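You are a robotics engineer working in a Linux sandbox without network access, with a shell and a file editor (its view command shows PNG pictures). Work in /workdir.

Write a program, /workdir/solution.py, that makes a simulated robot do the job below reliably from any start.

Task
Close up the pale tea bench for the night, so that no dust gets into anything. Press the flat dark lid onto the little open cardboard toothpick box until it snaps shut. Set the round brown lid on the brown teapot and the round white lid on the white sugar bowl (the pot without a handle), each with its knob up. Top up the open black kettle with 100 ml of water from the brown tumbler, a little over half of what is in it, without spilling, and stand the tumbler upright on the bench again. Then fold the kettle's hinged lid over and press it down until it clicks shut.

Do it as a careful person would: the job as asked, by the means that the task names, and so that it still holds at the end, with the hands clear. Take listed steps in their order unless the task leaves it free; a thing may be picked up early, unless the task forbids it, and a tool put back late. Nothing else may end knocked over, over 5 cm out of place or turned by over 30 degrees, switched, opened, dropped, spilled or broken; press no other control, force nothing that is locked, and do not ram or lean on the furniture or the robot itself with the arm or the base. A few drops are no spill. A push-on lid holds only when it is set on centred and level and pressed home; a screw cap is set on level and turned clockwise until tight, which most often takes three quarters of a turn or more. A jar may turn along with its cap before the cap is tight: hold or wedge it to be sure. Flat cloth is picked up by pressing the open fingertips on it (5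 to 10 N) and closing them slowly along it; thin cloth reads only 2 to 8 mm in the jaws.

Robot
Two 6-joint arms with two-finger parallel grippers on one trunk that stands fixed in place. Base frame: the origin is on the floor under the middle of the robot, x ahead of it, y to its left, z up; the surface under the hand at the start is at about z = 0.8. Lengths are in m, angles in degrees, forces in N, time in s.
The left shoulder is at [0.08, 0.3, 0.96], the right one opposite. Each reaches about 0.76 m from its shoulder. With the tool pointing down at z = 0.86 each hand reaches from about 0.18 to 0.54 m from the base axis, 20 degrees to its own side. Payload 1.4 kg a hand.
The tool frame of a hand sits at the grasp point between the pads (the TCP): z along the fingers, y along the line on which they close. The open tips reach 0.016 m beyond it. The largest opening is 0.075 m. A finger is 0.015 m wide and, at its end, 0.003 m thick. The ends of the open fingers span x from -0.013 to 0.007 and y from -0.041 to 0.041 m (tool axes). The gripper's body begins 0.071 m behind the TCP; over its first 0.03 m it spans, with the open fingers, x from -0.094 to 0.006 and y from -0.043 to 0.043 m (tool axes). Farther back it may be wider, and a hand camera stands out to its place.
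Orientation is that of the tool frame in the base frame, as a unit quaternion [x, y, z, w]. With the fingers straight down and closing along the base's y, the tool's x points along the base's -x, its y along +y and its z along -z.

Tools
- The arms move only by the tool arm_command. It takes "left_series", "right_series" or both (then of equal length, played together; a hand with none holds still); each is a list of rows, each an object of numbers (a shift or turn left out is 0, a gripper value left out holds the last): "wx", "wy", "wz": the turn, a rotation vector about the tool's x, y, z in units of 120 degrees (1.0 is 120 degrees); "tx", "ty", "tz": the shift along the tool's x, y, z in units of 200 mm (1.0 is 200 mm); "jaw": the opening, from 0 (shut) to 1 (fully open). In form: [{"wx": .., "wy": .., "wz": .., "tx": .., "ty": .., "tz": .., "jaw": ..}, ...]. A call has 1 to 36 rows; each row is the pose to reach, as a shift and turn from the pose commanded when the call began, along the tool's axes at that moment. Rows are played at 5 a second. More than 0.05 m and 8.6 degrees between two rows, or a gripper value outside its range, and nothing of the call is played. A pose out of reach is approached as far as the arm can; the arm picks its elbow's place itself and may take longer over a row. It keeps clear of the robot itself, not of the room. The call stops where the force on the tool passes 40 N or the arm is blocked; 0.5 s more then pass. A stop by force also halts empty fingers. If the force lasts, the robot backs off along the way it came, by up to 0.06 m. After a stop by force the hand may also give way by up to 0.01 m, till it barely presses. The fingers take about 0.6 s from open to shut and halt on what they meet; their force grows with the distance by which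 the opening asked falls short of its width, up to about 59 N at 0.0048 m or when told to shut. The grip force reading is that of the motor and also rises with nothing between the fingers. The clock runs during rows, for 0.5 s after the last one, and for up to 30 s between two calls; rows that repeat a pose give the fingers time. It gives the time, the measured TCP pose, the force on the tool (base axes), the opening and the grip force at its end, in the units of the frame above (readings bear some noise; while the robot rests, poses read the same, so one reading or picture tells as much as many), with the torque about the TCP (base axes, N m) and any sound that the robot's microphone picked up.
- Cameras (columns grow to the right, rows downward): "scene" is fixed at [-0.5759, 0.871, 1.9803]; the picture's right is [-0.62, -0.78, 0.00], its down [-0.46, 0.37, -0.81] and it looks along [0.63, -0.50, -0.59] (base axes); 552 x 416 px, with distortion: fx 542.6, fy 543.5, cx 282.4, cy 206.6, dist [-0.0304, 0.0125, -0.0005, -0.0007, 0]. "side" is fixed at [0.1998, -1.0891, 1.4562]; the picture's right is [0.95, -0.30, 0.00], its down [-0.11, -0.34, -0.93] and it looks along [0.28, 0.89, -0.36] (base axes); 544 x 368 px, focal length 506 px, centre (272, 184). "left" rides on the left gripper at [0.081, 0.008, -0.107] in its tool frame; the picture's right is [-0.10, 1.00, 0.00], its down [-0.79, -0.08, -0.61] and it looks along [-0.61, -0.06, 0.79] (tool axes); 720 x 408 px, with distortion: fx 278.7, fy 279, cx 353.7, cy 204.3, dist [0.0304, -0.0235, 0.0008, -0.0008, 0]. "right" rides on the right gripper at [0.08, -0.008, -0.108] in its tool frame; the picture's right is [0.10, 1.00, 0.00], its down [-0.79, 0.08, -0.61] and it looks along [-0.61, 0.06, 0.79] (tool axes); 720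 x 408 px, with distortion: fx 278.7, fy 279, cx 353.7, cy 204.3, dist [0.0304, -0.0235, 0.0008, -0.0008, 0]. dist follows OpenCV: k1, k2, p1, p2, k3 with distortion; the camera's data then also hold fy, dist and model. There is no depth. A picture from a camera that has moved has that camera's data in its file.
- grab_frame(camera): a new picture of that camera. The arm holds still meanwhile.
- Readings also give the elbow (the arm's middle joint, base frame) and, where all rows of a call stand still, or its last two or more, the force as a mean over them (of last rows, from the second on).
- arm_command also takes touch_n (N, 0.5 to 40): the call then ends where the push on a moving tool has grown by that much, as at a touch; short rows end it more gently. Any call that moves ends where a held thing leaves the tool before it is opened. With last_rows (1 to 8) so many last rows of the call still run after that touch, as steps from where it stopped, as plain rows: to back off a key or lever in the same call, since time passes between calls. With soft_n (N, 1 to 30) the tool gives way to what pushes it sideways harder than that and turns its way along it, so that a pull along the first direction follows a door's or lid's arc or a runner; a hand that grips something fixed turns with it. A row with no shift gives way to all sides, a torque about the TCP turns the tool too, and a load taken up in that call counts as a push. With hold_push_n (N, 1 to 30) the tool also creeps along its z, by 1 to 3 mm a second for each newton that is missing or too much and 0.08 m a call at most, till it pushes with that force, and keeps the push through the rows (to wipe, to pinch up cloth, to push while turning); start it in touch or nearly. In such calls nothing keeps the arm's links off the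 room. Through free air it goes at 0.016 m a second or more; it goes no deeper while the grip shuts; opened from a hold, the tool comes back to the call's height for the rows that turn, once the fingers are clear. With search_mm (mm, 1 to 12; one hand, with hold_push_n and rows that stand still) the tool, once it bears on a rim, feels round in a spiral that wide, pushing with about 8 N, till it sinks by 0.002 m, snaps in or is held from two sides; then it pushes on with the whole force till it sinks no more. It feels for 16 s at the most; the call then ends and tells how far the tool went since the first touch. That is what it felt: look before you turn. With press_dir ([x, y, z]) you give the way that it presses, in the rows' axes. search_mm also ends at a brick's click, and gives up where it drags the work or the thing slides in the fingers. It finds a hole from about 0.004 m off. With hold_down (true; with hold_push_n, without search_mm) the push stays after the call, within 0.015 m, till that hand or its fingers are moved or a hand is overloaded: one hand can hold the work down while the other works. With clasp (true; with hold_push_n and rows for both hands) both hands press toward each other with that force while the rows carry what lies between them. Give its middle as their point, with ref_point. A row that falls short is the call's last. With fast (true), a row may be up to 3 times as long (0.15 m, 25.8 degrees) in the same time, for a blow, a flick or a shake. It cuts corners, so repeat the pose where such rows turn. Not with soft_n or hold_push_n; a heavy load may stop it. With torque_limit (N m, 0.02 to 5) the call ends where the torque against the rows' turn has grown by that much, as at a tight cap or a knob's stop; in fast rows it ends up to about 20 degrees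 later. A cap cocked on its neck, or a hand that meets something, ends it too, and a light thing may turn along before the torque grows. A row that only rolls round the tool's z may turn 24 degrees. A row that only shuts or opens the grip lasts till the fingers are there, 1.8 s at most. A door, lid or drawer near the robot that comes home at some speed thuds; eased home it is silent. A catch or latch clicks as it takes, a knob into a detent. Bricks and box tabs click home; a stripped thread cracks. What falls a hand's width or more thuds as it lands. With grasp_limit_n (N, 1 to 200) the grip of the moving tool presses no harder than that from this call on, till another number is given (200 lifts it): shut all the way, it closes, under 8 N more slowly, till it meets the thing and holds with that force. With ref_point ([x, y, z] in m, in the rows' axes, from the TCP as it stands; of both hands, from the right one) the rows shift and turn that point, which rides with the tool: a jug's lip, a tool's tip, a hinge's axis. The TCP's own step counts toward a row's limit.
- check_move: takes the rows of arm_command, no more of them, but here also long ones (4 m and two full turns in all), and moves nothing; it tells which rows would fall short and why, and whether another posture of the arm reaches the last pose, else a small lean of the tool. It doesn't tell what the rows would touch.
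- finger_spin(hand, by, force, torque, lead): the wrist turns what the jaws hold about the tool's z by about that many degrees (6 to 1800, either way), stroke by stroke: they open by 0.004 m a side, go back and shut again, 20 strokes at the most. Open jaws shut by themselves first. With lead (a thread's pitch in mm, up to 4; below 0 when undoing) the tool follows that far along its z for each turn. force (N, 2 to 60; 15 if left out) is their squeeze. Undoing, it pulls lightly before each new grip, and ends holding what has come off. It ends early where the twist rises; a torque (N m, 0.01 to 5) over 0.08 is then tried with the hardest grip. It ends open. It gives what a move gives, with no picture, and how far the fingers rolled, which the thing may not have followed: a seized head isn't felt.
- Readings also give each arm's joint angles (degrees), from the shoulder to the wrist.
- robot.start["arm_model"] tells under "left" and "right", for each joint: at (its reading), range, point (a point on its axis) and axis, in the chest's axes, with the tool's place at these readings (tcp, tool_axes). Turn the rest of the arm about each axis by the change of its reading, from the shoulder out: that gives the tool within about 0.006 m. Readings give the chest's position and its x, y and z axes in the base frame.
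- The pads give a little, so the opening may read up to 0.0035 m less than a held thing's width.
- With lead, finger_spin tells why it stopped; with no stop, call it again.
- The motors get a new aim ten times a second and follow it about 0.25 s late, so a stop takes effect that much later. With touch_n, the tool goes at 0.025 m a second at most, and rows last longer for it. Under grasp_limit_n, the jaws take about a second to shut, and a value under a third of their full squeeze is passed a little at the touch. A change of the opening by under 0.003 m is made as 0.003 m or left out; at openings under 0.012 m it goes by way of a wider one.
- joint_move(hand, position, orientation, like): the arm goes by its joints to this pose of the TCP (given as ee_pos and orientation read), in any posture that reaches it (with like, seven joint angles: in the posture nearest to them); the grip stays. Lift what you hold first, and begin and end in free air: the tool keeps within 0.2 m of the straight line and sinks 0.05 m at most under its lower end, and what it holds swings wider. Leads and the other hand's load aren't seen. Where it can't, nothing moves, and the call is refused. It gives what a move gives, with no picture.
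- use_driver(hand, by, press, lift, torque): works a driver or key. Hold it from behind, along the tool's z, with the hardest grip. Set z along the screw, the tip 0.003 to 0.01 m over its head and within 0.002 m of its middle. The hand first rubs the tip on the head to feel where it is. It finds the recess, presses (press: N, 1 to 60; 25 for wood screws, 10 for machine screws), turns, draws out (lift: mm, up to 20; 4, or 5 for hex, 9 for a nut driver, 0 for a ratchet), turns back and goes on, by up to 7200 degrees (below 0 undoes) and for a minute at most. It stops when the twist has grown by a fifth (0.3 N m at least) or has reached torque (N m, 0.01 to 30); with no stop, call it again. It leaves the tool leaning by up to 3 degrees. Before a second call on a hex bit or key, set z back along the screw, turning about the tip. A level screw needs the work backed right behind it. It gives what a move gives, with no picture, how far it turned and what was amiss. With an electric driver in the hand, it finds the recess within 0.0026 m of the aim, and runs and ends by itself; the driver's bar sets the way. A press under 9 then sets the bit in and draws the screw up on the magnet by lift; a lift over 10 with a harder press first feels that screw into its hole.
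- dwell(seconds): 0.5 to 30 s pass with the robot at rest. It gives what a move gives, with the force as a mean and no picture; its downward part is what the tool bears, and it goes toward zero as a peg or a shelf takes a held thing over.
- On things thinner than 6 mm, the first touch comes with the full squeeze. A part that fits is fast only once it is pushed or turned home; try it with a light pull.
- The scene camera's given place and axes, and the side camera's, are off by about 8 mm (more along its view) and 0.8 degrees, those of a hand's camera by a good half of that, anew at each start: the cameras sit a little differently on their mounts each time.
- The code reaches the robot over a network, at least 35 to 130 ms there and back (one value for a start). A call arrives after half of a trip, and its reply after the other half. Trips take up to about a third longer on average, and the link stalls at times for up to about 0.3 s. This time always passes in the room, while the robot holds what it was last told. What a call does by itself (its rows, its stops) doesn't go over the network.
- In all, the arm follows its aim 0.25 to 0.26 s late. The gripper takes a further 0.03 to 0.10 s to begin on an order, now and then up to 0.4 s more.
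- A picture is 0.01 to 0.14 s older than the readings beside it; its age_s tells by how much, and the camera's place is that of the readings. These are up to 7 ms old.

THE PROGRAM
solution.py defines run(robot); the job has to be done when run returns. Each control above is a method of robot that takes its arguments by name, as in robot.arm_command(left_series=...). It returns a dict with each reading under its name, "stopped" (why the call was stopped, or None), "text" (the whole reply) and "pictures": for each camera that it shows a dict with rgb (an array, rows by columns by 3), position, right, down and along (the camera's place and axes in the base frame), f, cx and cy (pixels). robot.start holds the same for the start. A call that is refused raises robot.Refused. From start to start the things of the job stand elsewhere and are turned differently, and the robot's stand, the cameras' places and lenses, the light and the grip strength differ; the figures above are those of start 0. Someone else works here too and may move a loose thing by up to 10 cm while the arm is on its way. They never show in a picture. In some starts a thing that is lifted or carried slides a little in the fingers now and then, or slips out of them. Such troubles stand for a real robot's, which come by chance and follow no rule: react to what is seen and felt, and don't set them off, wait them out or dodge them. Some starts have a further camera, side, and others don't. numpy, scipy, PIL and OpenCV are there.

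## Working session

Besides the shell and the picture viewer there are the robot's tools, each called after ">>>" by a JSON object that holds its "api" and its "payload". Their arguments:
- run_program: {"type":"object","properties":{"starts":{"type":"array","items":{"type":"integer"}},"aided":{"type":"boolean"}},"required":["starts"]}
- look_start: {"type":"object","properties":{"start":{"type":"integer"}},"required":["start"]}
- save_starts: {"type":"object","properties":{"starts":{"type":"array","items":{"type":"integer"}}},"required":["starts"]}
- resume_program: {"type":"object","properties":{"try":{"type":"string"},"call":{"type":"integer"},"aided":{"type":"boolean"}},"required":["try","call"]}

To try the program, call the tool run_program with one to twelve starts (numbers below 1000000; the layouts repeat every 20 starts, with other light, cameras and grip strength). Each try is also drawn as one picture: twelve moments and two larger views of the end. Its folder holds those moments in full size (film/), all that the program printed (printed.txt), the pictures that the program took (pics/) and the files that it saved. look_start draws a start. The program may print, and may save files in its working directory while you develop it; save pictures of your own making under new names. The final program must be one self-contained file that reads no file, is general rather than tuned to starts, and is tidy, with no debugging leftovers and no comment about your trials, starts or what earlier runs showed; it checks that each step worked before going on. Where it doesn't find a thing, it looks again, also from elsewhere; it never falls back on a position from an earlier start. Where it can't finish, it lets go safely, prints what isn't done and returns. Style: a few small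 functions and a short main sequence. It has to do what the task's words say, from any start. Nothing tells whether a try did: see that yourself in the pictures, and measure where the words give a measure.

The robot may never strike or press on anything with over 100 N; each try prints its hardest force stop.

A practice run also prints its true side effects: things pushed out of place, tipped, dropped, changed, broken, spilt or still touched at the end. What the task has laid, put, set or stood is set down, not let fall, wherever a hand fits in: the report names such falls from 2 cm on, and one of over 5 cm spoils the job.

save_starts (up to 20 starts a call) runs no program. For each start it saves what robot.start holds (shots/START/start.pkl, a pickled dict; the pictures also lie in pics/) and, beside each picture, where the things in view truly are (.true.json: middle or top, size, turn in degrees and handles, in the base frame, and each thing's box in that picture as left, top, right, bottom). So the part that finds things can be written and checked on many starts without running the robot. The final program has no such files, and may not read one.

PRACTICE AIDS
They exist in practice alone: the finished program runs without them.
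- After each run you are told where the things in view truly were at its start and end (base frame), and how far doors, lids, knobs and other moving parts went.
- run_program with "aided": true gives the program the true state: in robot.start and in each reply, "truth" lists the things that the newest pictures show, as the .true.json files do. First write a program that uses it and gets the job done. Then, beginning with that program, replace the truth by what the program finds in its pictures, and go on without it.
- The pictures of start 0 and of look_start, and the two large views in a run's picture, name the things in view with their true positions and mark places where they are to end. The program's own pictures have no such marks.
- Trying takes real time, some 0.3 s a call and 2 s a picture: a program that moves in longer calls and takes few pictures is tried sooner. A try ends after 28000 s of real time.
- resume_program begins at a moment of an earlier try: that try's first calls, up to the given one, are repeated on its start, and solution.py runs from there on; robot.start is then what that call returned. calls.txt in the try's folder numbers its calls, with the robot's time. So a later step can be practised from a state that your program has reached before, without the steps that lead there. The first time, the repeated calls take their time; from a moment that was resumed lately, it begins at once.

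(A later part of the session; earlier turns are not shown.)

View /workdir/view/scene.png

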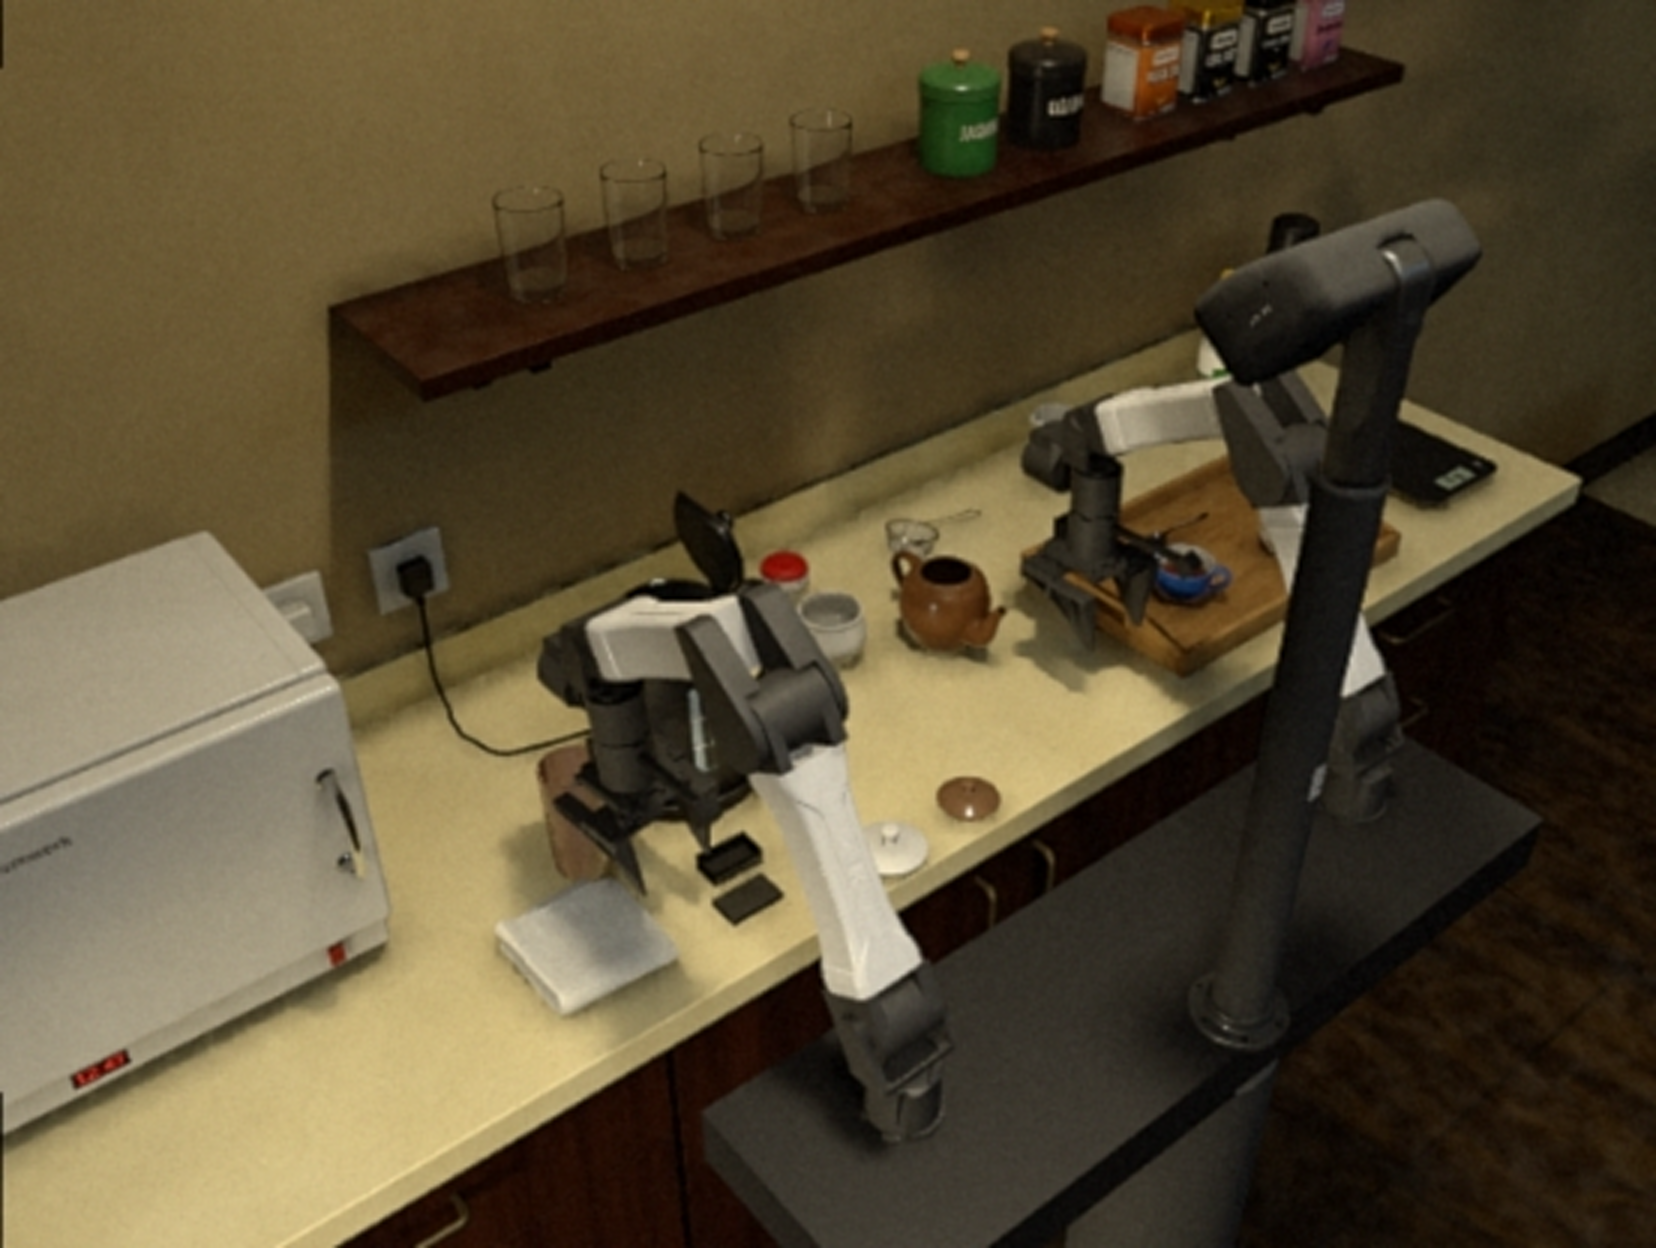

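View /workdir/view/side.png

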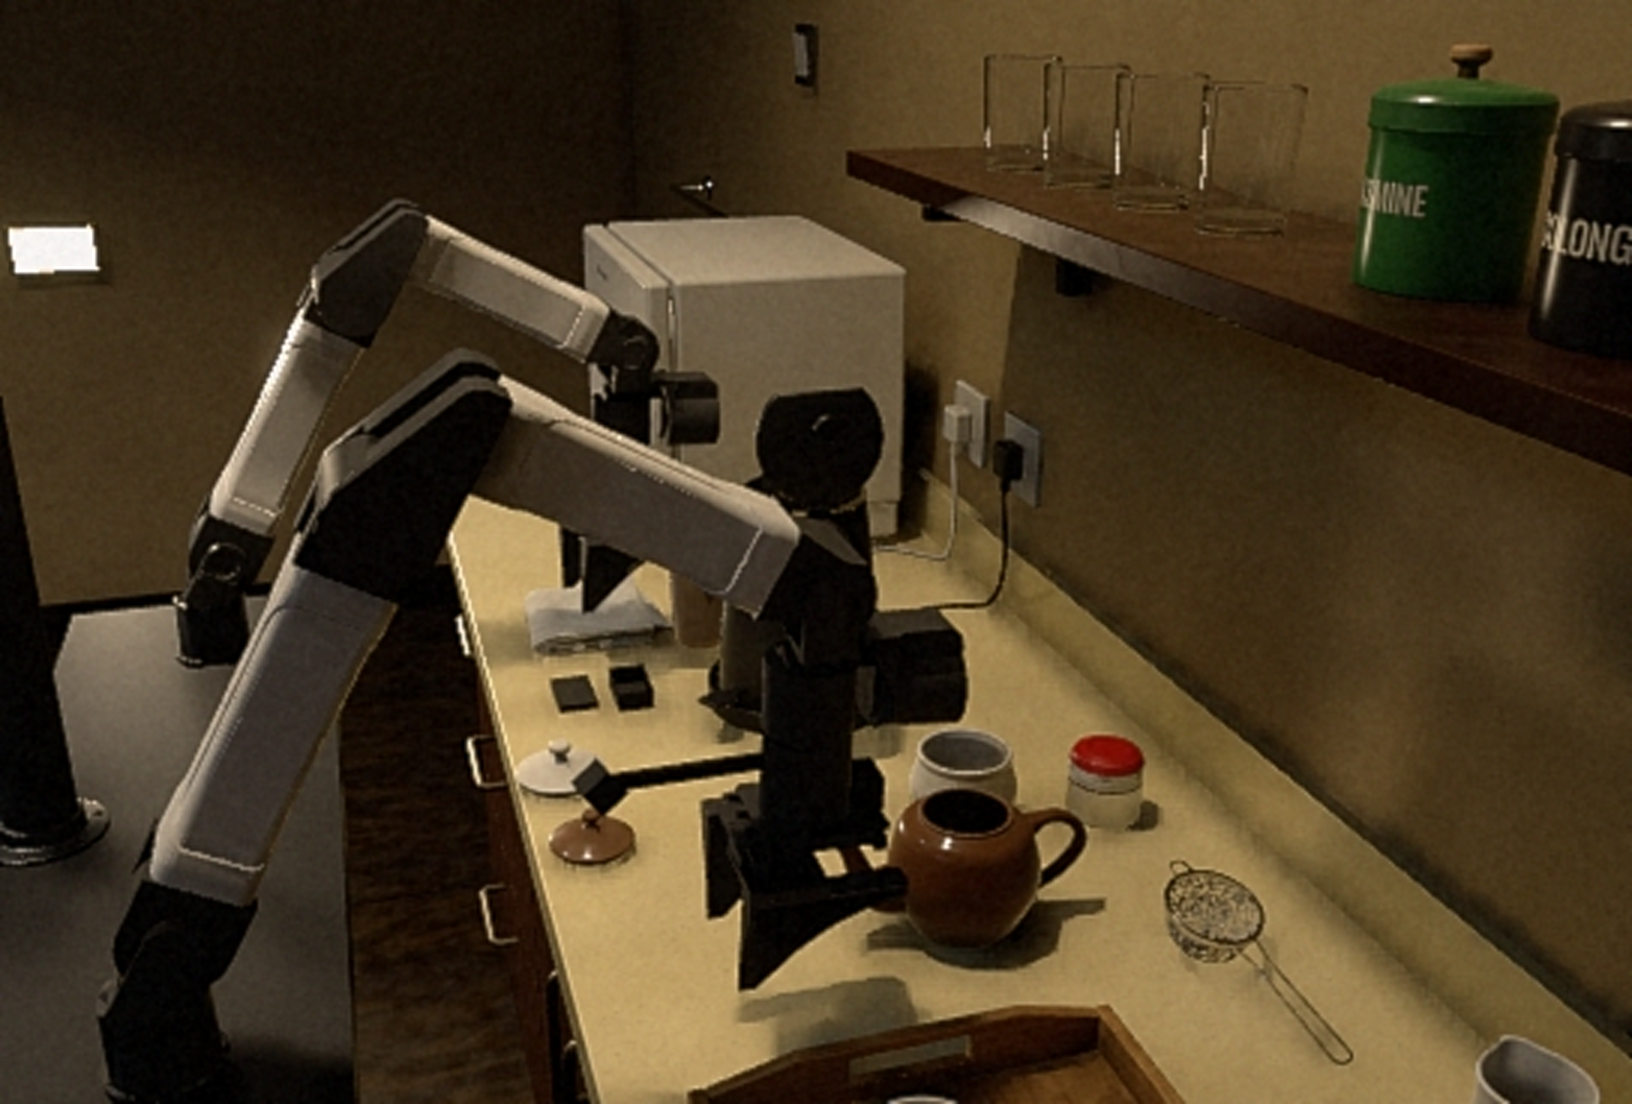

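View /workdir/view/hands.png

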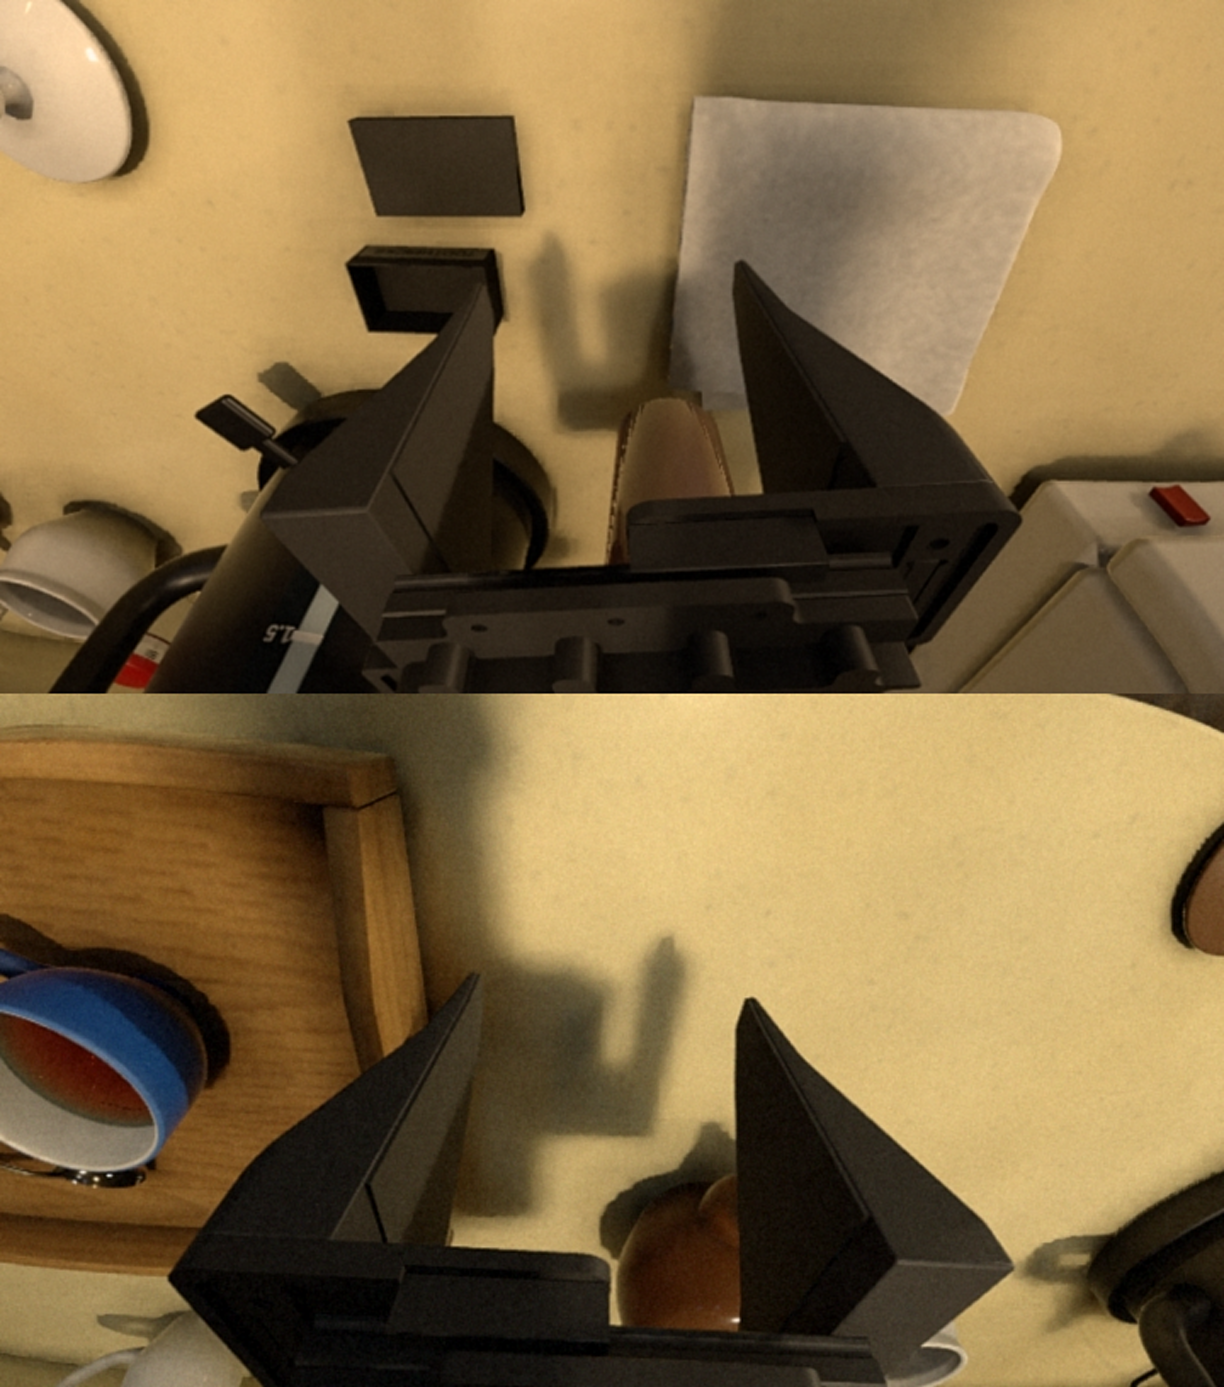

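```bash
cd /workdir; cat > dev/truth.py <<'E'
import json,os,pickle
def truth(s):
    th={}
    for c in ['scene','left','right','side']:
        f=f'/workdir/shots/{s}/pics/000_{c}.true.json'
        if os.path.exists(f):
            for t in json.load(open(f))['things']: th[t['name']]=t
    return th
def start(s): return pickle.load(open(f'/workdir/shots/{s}/start.pkl','rb'))
def starts(): return sorted(map(int,os.listdir('/workdir/shots')))
E
cd dev; python3 - <<'E'
from truth import *
for s in starts():
    th=truth(s); st=start(s)
    b=th['tea bench']['top']
    out=f"{s:2d} bench{b} y{th['tea bench']['yaw']} "
    for n,k in [('kettle base','K'),('smoked tumbler','T'),('toothpick box lid','bl'),('empty toothpick box','box'),('teapot lid','tl'),('brown teapot','tp'),('sugar bowl lid','sl'),('sugar bowl','sb')]:
        t=th.get(n)
        out+= f"{k}({t['centre'][0]:.3f},{t['centre'][1]:.3f},{t['yaw']:.0f},t{t['tilt']}) " if t else f'{k}(none) '
    print(out)
for s in starts():
    st=start(s); print(s,st['left_ee_pos'],st['right_ee_pos'],st['pictures']['scene']['position'],st['pictures']['scene']['f'],st['pictures']['side']['position'],st['pictures']['left']['f'],st['pictures']['left']['rgb'].shape, st['pictures']['scene']['rgb'].shape)
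E
```

```text
 0 bench[0.53, -0.1, 0.8] y90.0 K(0.590,0.168,-90,t0) T(0.530,0.330,90,t0) bl(0.380,0.230,90,t0) box(0.433,0.215,-91,t0) tl(0.351,-0.040,-91,t0) tp(0.592,-0.220,-1,t0) sl(0.344,0.075,-73,t0) sb(0.651,-0.088,97,t0) 
 2 bench[0.58, -0.15, 0.8] y90.0 K(0.640,0.118,-90,t0) T(0.580,0.280,90,t0) bl(0.430,0.180,90,t0) box(0.408,0.073,57,t0) tl(0.414,-0.223,-40,t0) tp(0.562,-0.295,108,t0) sl(0.408,-0.049,41,t0) sb(0.702,-0.103,149,t0) 
 3 bench[0.63, -0.2, 0.8] y90.0 K(0.690,0.068,-90,t0) T(0.630,0.230,90,t0) bl(0.480,0.130,90,t0) box(0.470,-0.017,-122,t0) tl(0.482,-0.357,-21,t0) tp(0.671,-0.330,21,t0) sl(0.475,-0.146,-66,t0) sb(0.676,-0.146,-154,t0) 
 4 bench[0.53, -0.05, 0.8] y90.0 K(0.590,0.218,-90,t0) T(0.530,0.380,90,t0) bl(0.380,0.280,90,t0) box(0.449,0.226,-134,t0) tl(0.353,-0.185,88,t0) tp(0.526,-0.181,11,t0) sl(0.390,-0.014,-153,t0) sb(0.530,0.030,90,t0) Traceback (most recent call last):
  File "<stdin>", line 4, in <module>
KeyError: 'tea bench'
```

```bash
cd /workdir/dev; python3 - <<'E'
from truth import *
for s in starts():
    th=truth(s); st=start(s)
    b=th.get('tea bench',{}).get('top')
    out=f"{s:2d} bench{b} "
    for n,k in [('kettle base','K'),('smoked tumbler','T'),('toothpick box lid','bl'),('empty toothpick box','box'),('teapot lid','tl'),('brown teapot','tp'),('sugar bowl lid','sl'),('sugar bowl','sb')]:
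        t=th.get(n)
        out+= f"{k}({t['centre'][0]:.3f},{t['centre'][1]:.3f},{t['yaw']:.0f}{',t%s'%t['tilt'] if t['tilt'] else ''}) " if t else f'{k}(none) '
    print(out)
for s in starts():
    st=start(s); P=st['pictures']; print(s,st['left_ee_pos'],st['right_ee_pos'],P['scene']['position'],P['scene']['f'],P['side']['position'] if 'side' in P else None,P['left']['f'],P['left']['rgb'].shape, P['scene']['rgb'].shape)
names=set()
for s in starts(): names|=set(truth(s))
print(names)
E
```

```text
 0 bench[0.53, -0.1, 0.8] K(0.590,0.168,-90) T(0.530,0.330,90) bl(0.380,0.230,90) box(0.433,0.215,-91) tl(0.351,-0.040,-91) tp(0.592,-0.220,-1) sl(0.344,0.075,-73) sb(0.651,-0.088,97) 
 2 bench[0.58, -0.15, 0.8] K(0.640,0.118,-90) T(0.580,0.280,90) bl(0.430,0.180,90) box(0.408,0.073,57) tl(0.414,-0.223,-40) tp(0.562,-0.295,108) sl(0.408,-0.049,41) sb(0.702,-0.103,149) 
 3 bench[0.63, -0.2, 0.8] K(0.690,0.068,-90) T(0.630,0.230,90) bl(0.480,0.130,90) box(0.470,-0.017,-122) tl(0.482,-0.357,-21) tp(0.671,-0.330,21) sl(0.475,-0.146,-66) sb(0.676,-0.146,-154) 
 4 bench[0.53, -0.05, 0.8] K(0.590,0.218,-90) T(0.530,0.380,90) bl(0.380,0.280,90) box(0.449,0.226,-134) tl(0.353,-0.185,88) tp(0.526,-0.181,11) sl(0.390,-0.014,-153) sb(0.530,0.030,90) 
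 5 benchNone K(0.640,0.118,-90) T(0.580,0.280,90) bl(0.430,0.180,90) box(0.421,0.052,134) tl(0.400,-0.205,-101) tp(0.587,-0.277,-155) sl(0.416,-0.056,-46) sb(0.580,-0.070,90) 
 6 bench[0.63, -0.1, 0.8] K(0.690,0.168,-90) T(0.630,0.330,90) bl(0.480,0.230,90) box(0.464,0.141,110) tl(0.504,-0.130,112) tp(0.653,-0.272,-13) sl(0.460,0.015,53) sb(0.700,-0.071,-81) 
 7 benchNone K(0.590,0.118,-90) T(0.530,0.280,90) bl(0.380,0.180,90) box(0.355,0.043,-153) tl(0.350,-0.208,177) tp(0.536,-0.255,-38) sl(0.341,-0.078,84) sb(0.530,-0.070,90) 
 8 bench[0.48, -0.1, 0.8] K(0.540,0.168,-90) T(0.480,0.330,90) bl(0.330,0.230,90) box(0.366,0.134,55) tl(0.439,-0.142,4) tp(0.417,-0.281,163) sl(0.376,0.024,70) sb(0.617,-0.053,69) 
 9 bench[0.58, -0.2, 0.8] K(0.640,0.068,-90) T(0.580,0.230,90) bl(0.430,0.130,90) box(0.384,0.052,-66) tl(0.418,-0.354,138) tp(0.610,-0.285,-14) sl(0.431,-0.068,84) sb(0.579,-0.141,6) 
10 bench[0.63, -0.2, 0.8] K(0.690,0.068,-90) T(0.630,0.230,90) bl(0.480,0.130,90) box(0.519,0.035,163) tl(0.462,-0.270,-160) tp(0.650,-0.346,-168) sl(0.471,-0.097,-84) sb(0.630,-0.120,90) 
11 bench[0.53, -0.2, 0.8] K(0.590,0.068,-90) T(0.530,0.230,90) bl(0.380,0.130,90) box(0.394,0.008,34) tl(0.472,-0.279,-177) tp(0.602,-0.318,-84) sl(0.417,-0.103,153) sb(0.542,-0.137,-1) 
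12 bench[0.48, -0.05, 0.8] K(0.540,0.218,-90) T(0.480,0.380,90) bl(0.330,0.280,90) box(0.287,0.190,-155) tl(0.320,-0.063,103) tp(0.465,-0.219,-7) sl(0.345,0.086,-155) sb(0.480,0.030,90) 
13 bench[0.58, -0.1, 0.8] K(0.640,0.168,-90) T(0.580,0.330,90) bl(0.430,0.230,90) box(0.388,0.148,-158) tl(0.429,-0.244,164) tp(0.667,-0.193,83) sl(0.467,0.044,-150) sb(0.580,-0.020,90) 
14 bench[0.53, -0.2, 0.8] K(0.590,0.068,-90) T(0.530,0.230,90) bl(0.380,0.130,90) box(0.444,0.067,-107) tl(0.386,-0.322,145) tp(0.577,-0.328,67) sl(0.356,-0.170,-55) sb(0.440,-0.054,-3) 
15 bench[0.58, -0.15, 0.8] K(0.640,0.118,-90) T(0.580,0.280,90) bl(0.430,0.180,90) box(0.374,0.082,91) tl(0.406,-0.327,-80) tp(0.644,-0.240,8) sl(0.455,-0.030,154) sb(0.609,-0.095,-110) 
16 bench[0.53, -0.1, 0.8] K(0.590,0.168,-90) T(0.530,0.330,90) bl(0.380,0.230,90) box(0.441,0.213,-89) tl(0.340,-0.209,-66) tp(0.544,-0.264,-22) sl(0.412,-0.033,-118) sb(0.560,-0.100,180) 
17 bench[0.63, -0.1, 0.8] K(0.690,0.168,-90) T(0.630,0.330,90) bl(0.480,0.230,90) box(0.440,0.130,91) tl(0.455,-0.242,64) tp(0.635,-0.225,-157) sl(0.446,-0.023,-161) sb(0.630,-0.020,90) 
18 bench[0.58, -0.05, 0.8] K(0.640,0.218,-90) T(0.580,0.380,90) bl(0.430,0.280,90) box(0.492,0.262,-83) tl(0.400,-0.164,79) tp(0.636,-0.178,49) sl(0.491,0.138,83) sb(0.568,0.000,-92) 
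19 bench[0.58, -0.05, 0.8] K(0.640,0.218,-90) T(0.580,0.380,90) bl(0.430,0.280,90) box(0.457,0.183,48) tl(0.404,-0.069,-18) tp(0.548,-0.228,-173) sl(0.466,0.042,-179) sb(0.580,0.030,90) 
0 [0.399, 0.3014, 0.8855] [0.3988, -0.3029, 0.8843] [-0.5759  0.871   1.9803] 542.6 [ 0.1998 -1.0891  1.4562] 278.7 (408, 720, 3) (416, 552, 3)
2 [0.3971, 0.303, 0.8849] [0.3968, -0.3009, 0.8842] [0.6891 0.5184 1.6751] 469.1 [-0.5952 -2.305   2.1478] 278.7 (408, 720, 3) (416, 552, 3)
3 [0.398, 0.2998, 0.8861] [0.3937, -0.3025, 0.8848] [0.6685 0.5591 1.712 ] 486.2 [ 0.5536 -1.3097  1.2783] 278.7 (408, 720, 3) (416, 552, 3)
4 [0.3966, 0.3031, 0.8853] [0.3971, -0.3008, 0.8842] [-0.1272  0.6694  1.9648] 542.6 [ 0.249  -1.5279  1.3357] 278.7 (408, 720, 3) (416, 552, 3)
5 [0.3968, 0.3022, 0.8854] [0.3985, -0.2975, 0.8841] [0.761  0.5688 1.6392] 506.7 [-0.2272  1.4369  1.4247] 278.7 (408, 720, 3) (416, 552, 3)
6 [0.3966, 0.2991, 0.8847] [0.3978, -0.3023, 0.8844] [ 0.0774 -0.4546  1.7206] 495.1 [ 0.7697 -0.8433  1.2356] 278.7 (408, 720, 3) (416, 552, 3)
7 [0.3958, 0.3002, 0.8873] [0.3978, -0.2997, 0.8845] [0.3619 0.5913 1.7007] 525.4 [ 0.4204 -2.1249  1.4859] 278.7 (408, 720, 3) (416, 552, 3)
8 [0.3084, 0.3003, 0.8848] [0.3091, -0.3002, 0.8853] [0.4854 0.5463 1.7033] 480.6 [ 0.631  -0.752   1.3859] 278.7 (408, 720, 3) (416, 552, 3)
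9 [0.3982, 0.3011, 0.8857] [0.3994, -0.3008, 0.8848] [0.2042 0.424  1.775 ] 495.1 [ 0.2449 -1.551   1.6999] 278.7 (408, 720, 3) (416, 552, 3)
10 [0.3973, 0.3024, 0.8854] [0.3939, -0.2995, 0.8844] [0.284  0.5014 1.745 ] 476.5 [-0.2337 -1.4811  1.5341] 278.7 (408, 720, 3) (416, 552, 3)
11 [0.3942, 0.2995, 0.8914] [0.3985, -0.303, 0.8846] [0.6266 0.4784 1.7501] 535.1 [-0.5411 -2.5251  1.8655] 278.7 (408, 720, 3) (416, 552, 3)
12 [0.306, 0.2979, 0.8844] [0.3974, -0.3028, 0.8824] [0.4357 0.6463 1.7003] 500.7 [ 0.1593 -1.0987  1.4561] 278.7 (408, 720, 3) (416, 552, 3)
13 [0.3985, 0.3028, 0.885] [0.3973, -0.2979, 0.8824] [0.7136 0.4898 1.7865] 443.6 [ 0.1032 -1.1089  1.47  ] 278.7 (408, 720, 3) (416, 552, 3)
14 [0.394, 0.2976, 0.8951] [0.3967, -0.3002, 0.8844] [0.6103 0.6001 1.6416] 542.6 [-0.0838 -1.1385  1.5401] 278.7 (408, 720, 3) (416, 552, 3)
15 [0.397, 0.2995, 0.8851] [0.397, -0.3031, 0.8843] [-0.0281  1.2028  2.0301] 542.6 [-0.1325 -1.5298  1.3734] 278.7 (408, 720, 3) (416, 552, 3)
16 [0.3981, 0.3029, 0.8856] [0.3978, -0.3007, 0.8845] [-0.0042  0.6818  1.9967] 542.6 [ 0.3427 -0.2506  1.9   ] 278.7 (408, 720, 3) (416, 552, 3)
17 [0.3977, 0.3002, 0.8851] [0.3968, -0.2992, 0.8844] [0.5565 0.568  1.7626] 456.3 [-0.191  -1.8301  1.9082] 278.7 (408, 720, 3) (416, 552, 3)
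18 [0.3947, 0.2998, 0.8887] [0.3972, -0.2993, 0.8842] [0.6057 0.7296 1.6288] 476.7 [0.7443 0.1121 1.9068] 278.7 (408, 720, 3) (416, 552, 3)
19 [0.3969, 0.298, 0.885] [0.3983, -0.2991, 0.8846] [0.787  0.8914 1.8867] 542.6 [-0.3454 -2.3429  2.0937] 278.7 (408, 720, 3) (416, 552, 3)
{'empty toothpick box', 'blue teacup', 'tea strainer', 'brown teapot', 'kettle', 'towel warmer switch', 'kettle switch', 'sugar bowl lid', 'white guest towel', 'teapot lid', 'towel chest top drawer', 'tea bench', 'smoked tumbler', 'towel warmer door', 'toothpick box lid', 'teaspoon', 'kettle base', 'tea tray', 'kettle lid', 'sugar bowl'}
```

```bash
cd /workdir/dev; python3 - <<'E'
from truth import *
import cv2,numpy as np
S=starts()
ims=[]
for s in S:
    im=cv2.imread(f'../shots/{s}/pics/000_scene.png'); im=cv2.resize(im,(552,416)); cv2.putText(im,str(s),(5,25),0,1,(255,255,255),2); ims.append(im)
while len(ims)%4: ims.append(ims[0]*0)
rows=[np.hstack(ims[i:i+4]) for i in range(0,len(ims),4)]
cv2.imwrite('../view/a.png',np.vstack(rows[:3]))
cv2.imwrite('../view/b.png',np.vstack(rows[3:]))
E
```

```text
(no output)
```

View /workdir/view/a.png

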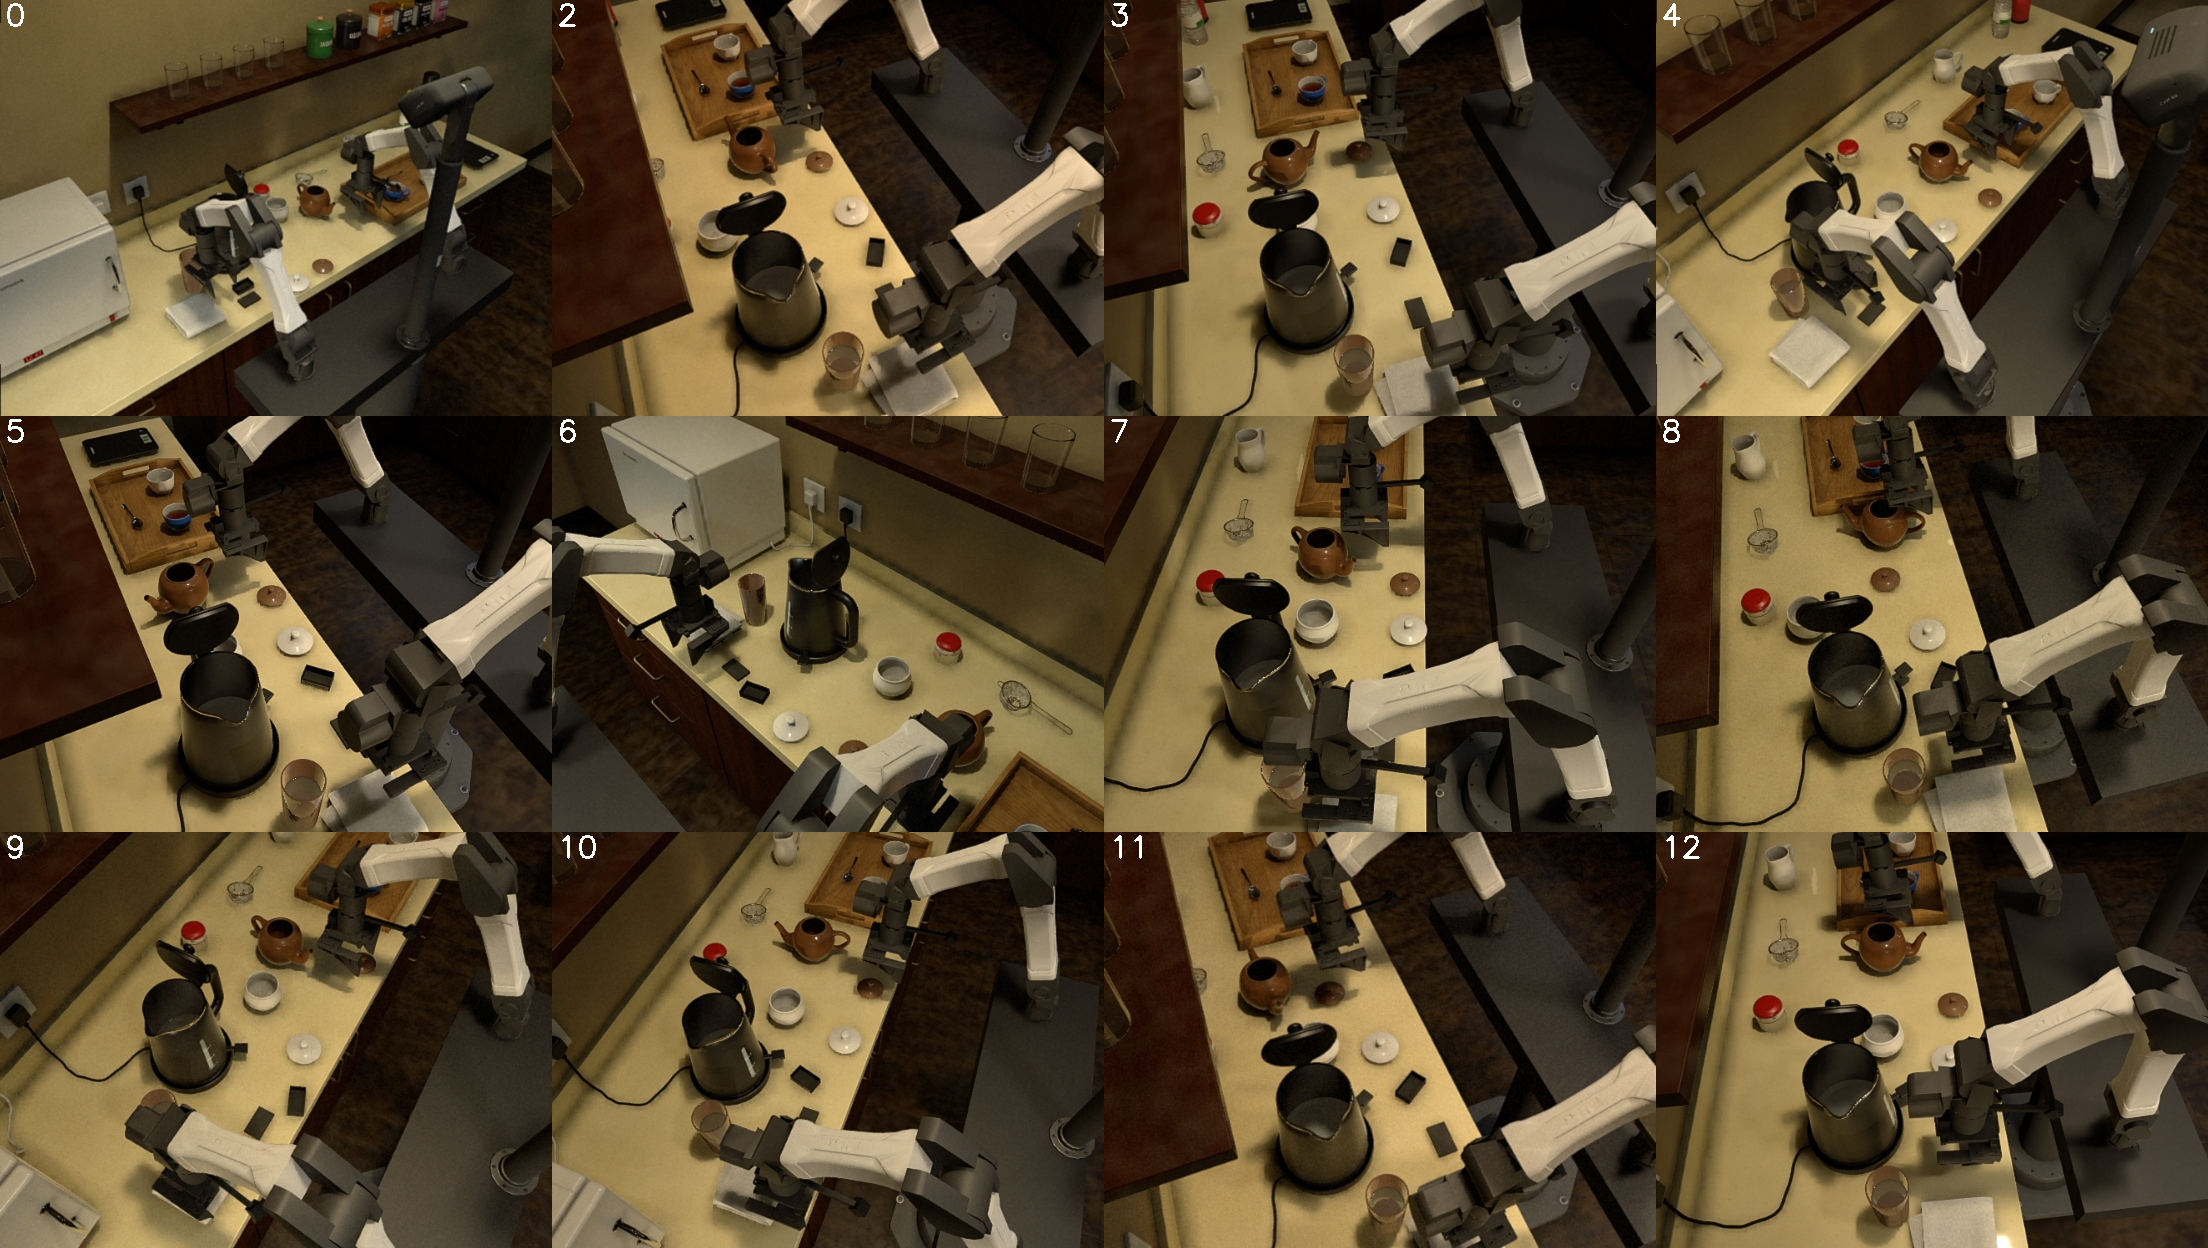

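```bash
cd /workdir/dev; cat > kin.py <<'E'
import numpy as np
from scipy.spatial.transform import Rotation as Rot
def rot(v): return Rot.from_rotvec(v).as_matrix()
def rotvec(R): return Rot.from_matrix(R).as_rotvec()
def rz(d): return rot([0,0,np.radians(d)])
def ry(d): return rot([0,np.radians(d),0])
def rx(d): return rot([np.radians(d),0,0])
DOWN=np.diag([-1.,1,-1])
def tool(yaw,lean,roll=0): return rz(yaw)@ry(-lean)@DOWN@rz(roll)
USED=[0,1,3,4,5,6]
class Kin:
    def __init__(s,st,side):
        m=st['arm_model'][side]; c=np.array(st['chest position'])
        s.at=np.radians(m['at'])[USED]; s.lim=np.radians(m['range'])[USED]
        s.pt=np.array(m['point'])[USED]+c; ax=np.array(m['axis'])[USED]; s.ax=ax/np.linalg.norm(ax,axis=1)[:,None]
        s.tcp=np.array(m['tcp'])+c; s.R=Rot.from_matrix(np.array(m['tool_axes']).T).as_matrix()
    def fk(s,q):
        R=np.eye(3); t=np.zeros(3); P=[];A=[]
        Rs=Rot.from_rotvec(s.ax*(q-s.at)[:,None]).as_matrix()
        for p,a,r in zip(s.pt,s.ax,Rs):
            P.append(R@p+t);A.append(R@a)
            t=t+R@(p-r@p); R=R@r
        return R@s.tcp+t,R@s.R,np.array(P),np.array(A)
    def ik(s,p,R,q=None):
        q=s.at.copy() if q is None else q.copy()
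        for i in range(60):
            p0,R0,P,A=s.fk(q)
            e=np.r_[p-p0,0.3*rotvec(R@R0.T)]
            if np.linalg.norm(e)<2e-4: return q,True
            J=np.vstack([np.cross(A,p0-P).T,0.3*A.T])
            dq=np.linalg.solve(J.T@J+1e-4*np.eye(6),J.T@e)
            dq*=min(1,0.4/np.abs(dq).max())
            q=np.clip(q+dq,s.lim[:,0]+0.02,s.lim[:,1]-0.02)
        return q,False
E
python3 - <<'E'
from truth import *
from kin import *
st=start(0); K=Kin(st,'right')
print(np.round(K.fk(K.at)[2],4))
for z in [0.81,0.83,0.88,0.92,0.96,1.05,1.15,1.25]:
    out=[]
    for lean in [-30,-15,0,15,30,45,60,75,90]:
        ok=[r for r in np.arange(0.1,0.8,0.01) if K.ik(np.array([0.06+r,-0.3,z]),tool(0,lean))[1]]
        out.append(f"{lean}:{min(ok):.2f}-{max(ok):.2f}" if ok else f'{lean}:-')
    print(z,' '.join(out))
q,ok=K.ik(np.array([0.5,-0.3,0.85]),tool(0,30)); print(np.degrees(q))
E
```

```text
[[ 0.0599 -0.3     0.9193]
 [ 0.0799 -0.3001  0.9602]
 [ 0.1989 -0.3006  1.1959]
 [ 0.4411 -0.3018  1.1253]
 [ 0.4811 -0.302   1.0516]
 [ 0.4418 -0.302   1.016 ]]
0.81 -30:0.10-0.33 -15:0.10-0.41 0:0.10-0.48 15:0.10-0.54 30:0.15-0.61 45:0.24-0.67 60:0.30-0.72 75:0.42-0.75 90:0.57-0.76
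0.83 -30:0.10-0.32 -15:0.10-0.40 0:0.10-0.48 15:0.10-0.54 30:0.10-0.60 45:0.22-0.67 60:0.30-0.72 75:0.39-0.75 90:0.55-0.76
0.88 -30:0.10-0.28 -15:0.10-0.37 0:0.10-0.46 15:0.10-0.52 30:0.10-0.59 45:0.13-0.66 60:0.26-0.71 75:0.33-0.75 90:0.50-0.77
0.92 -30:0.10-0.23 -15:0.10-0.33 0:0.10-0.43 15:0.10-0.51 30:0.10-0.58 45:0.11-0.64 60:0.18-0.70 75:0.31-0.75 90:0.44-0.77
0.96 -30:- -15:0.10-0.27 0:0.10-0.40 15:0.10-0.49 30:0.10-0.56 45:0.10-0.63 60:0.15-0.69 75:0.22-0.74 90:0.34-0.77
1.05 -30:- -15:- 0:- 15:0.13-0.40 30:0.10-0.50 45:0.10-0.58 60:0.10-0.65 75:0.16-0.71 90:0.22-0.75
1.15 -30:- -15:- 0:- 15:- 30:0.23-0.35 45:0.12-0.49 60:0.10-0.58 75:0.10-0.66 90:0.13-0.72
1.25 -30:- -15:- 0:- 15:- 30:- 45:- 60:0.13-0.46 75:0.10-0.57 90:0.10-0.65
[2.74220814e-03 2.58125420e+01 1.05765201e+02 1.84194915e+01
 8.99968976e+01 4.20877477e-03]
```

```bash
cd /workdir/dev; cat > base.py <<'E'
import pickle, time
LOG=[]
class Arm:
    def __init__(s,robot,side):
        s.robot=robot; s.side=side; s.k=Kin(robot.start,side); s.read(robot.start); s.cp=s.p.copy(); s.cR=s.R.copy(); s.jaw=1.0
    def read(s,r):
        s.r=r
        if s.side+'_ee_pos' not in r: return
        s.p=np.array(r[s.side+'_ee_pos']); s.R=Rot.from_quat(r[s.side+'_orientation']).as_matrix()
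        s.q=np.radians(r[s.side+'_joint angles'])[USED]; s.f=np.array(r[s.side+'_ft_force']); s.w=r[s.side+'_grip_width']
    def rows(s,poses,jaw=None,**kw):
        if jaw is not None: s.jaw=jaw
        for i in range(0,len(poses),36):
            rows=[]
            for p,R in poses[i:i+36]:
                t=s.cR.T@(p-s.cp)/0.2; w=rotvec(s.cR.T@R)/np.radians(120)
                rows.append(dict(zip(['tx','ty','tz','wx','wy','wz','jaw'],map(float,[*t,*w,s.jaw]))))
            r=s.robot.arm_command(**{s.side+'_series':rows},**kw); s.read(r)
            s.cp,s.cR=p.copy(),R.copy()
            LOG.append(('move',s.side,s.cp,s.cR,{k:v for k,v in r.items() if k!='pictures'}))
            if r['stopped']:
                print('STOPPED',r['text']); s.cp,s.cR=s.p.copy(),s.R.copy(); break
        return r
    def line(s,p,R=None,step=0.03,turn=6,hold=0,**kw):
        p=np.array(p,float); R=s.cR if R is None else R
        w=rotvec(s.cR.T@R); n=int(max(1,np.ceil(np.linalg.norm(p-s.cp)/step),np.ceil(np.degrees(np.linalg.norm(w))/turn)))
        P=[(s.cp+(p-s.cp)*i/n,s.cR@rot(w*i/n)) for i in range(1,n+1)]
        return s.rows(P+P[-1:]*hold,**kw)
    def err(s,tag=''):
        print(tag,s.side,'t',s.r.get('time_s'),'p',s.p.round(4),'dp mm',((s.p-s.cp)*1e3).round(1),'dR',np.degrees(rotvec(s.R@s.cR.T)).round(2),'f',s.f,'w',s.w)
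    def look(s,cam=None,tag=''):
        r=s.robot.grab_frame(camera=cam or s.side); s.read(r)
        LOG.append(('pic',cam or s.side,tag,r)); return r['pictures'][cam or s.side]
def dump():
    pickle.dump(LOG,open('log.pkl','wb'))
E
cat > e1.py <<'E'
def run(robot):
    L=Arm(robot,'left'); R=Arm(robot,'right')
    try:
        r=L.line(L.p+[0,0,0.02]); print(r['text']); print(r.keys(), r['pictures'].keys()); L.err()
        r=robot.grab_frame(camera='left'); print(r['text']); print(r.keys(), r['pictures'].keys())
        r=robot.check_move(left_series=[dict(tz=-2.0)]); print(r)
        for A,sg in ((L,1),(R,-1)):
            A.line([0.33,sg*0.3,0.98],tool(0,10)); A.err(); A.look(tag='a')
            A.line([0.36,sg*0.3,1.10],tool(0,35)); A.err(); A.look(tag='b')
        for A,sg in ((L,1),(R,-1)):
            A.line([0.36,sg*0.15,1.08],tool(-sg*27,25)); A.err(); A.look(tag='c')
            for d in [(0.001,0,0)]*4+[(-0.001,0,0)]*6+[(0,0.001,0)]*4+[(0,-0.001,0)]*6+[(0,0,0.001)]*4+[(0,0,-0.001)]*6:
                A.line(A.cp+d); A.err(str(d))
            print(robot.dwell(seconds=2)['text'])
            A.line([0.30,sg*0.3,1.05],tool(0,25)); A.err(); A.look(tag='d')
        L.look('scene')
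    finally: dump()
E
cat > mk.sh <<'E'
#!/bin/bash
cd /workdir/dev; cat "$@" > /workdir/solution.py; python3 -m py_compile /workdir/solution.py
E
chmod +x mk.sh; ./mk.sh kin.py base.py e1.py
```

```text
(no output)
```

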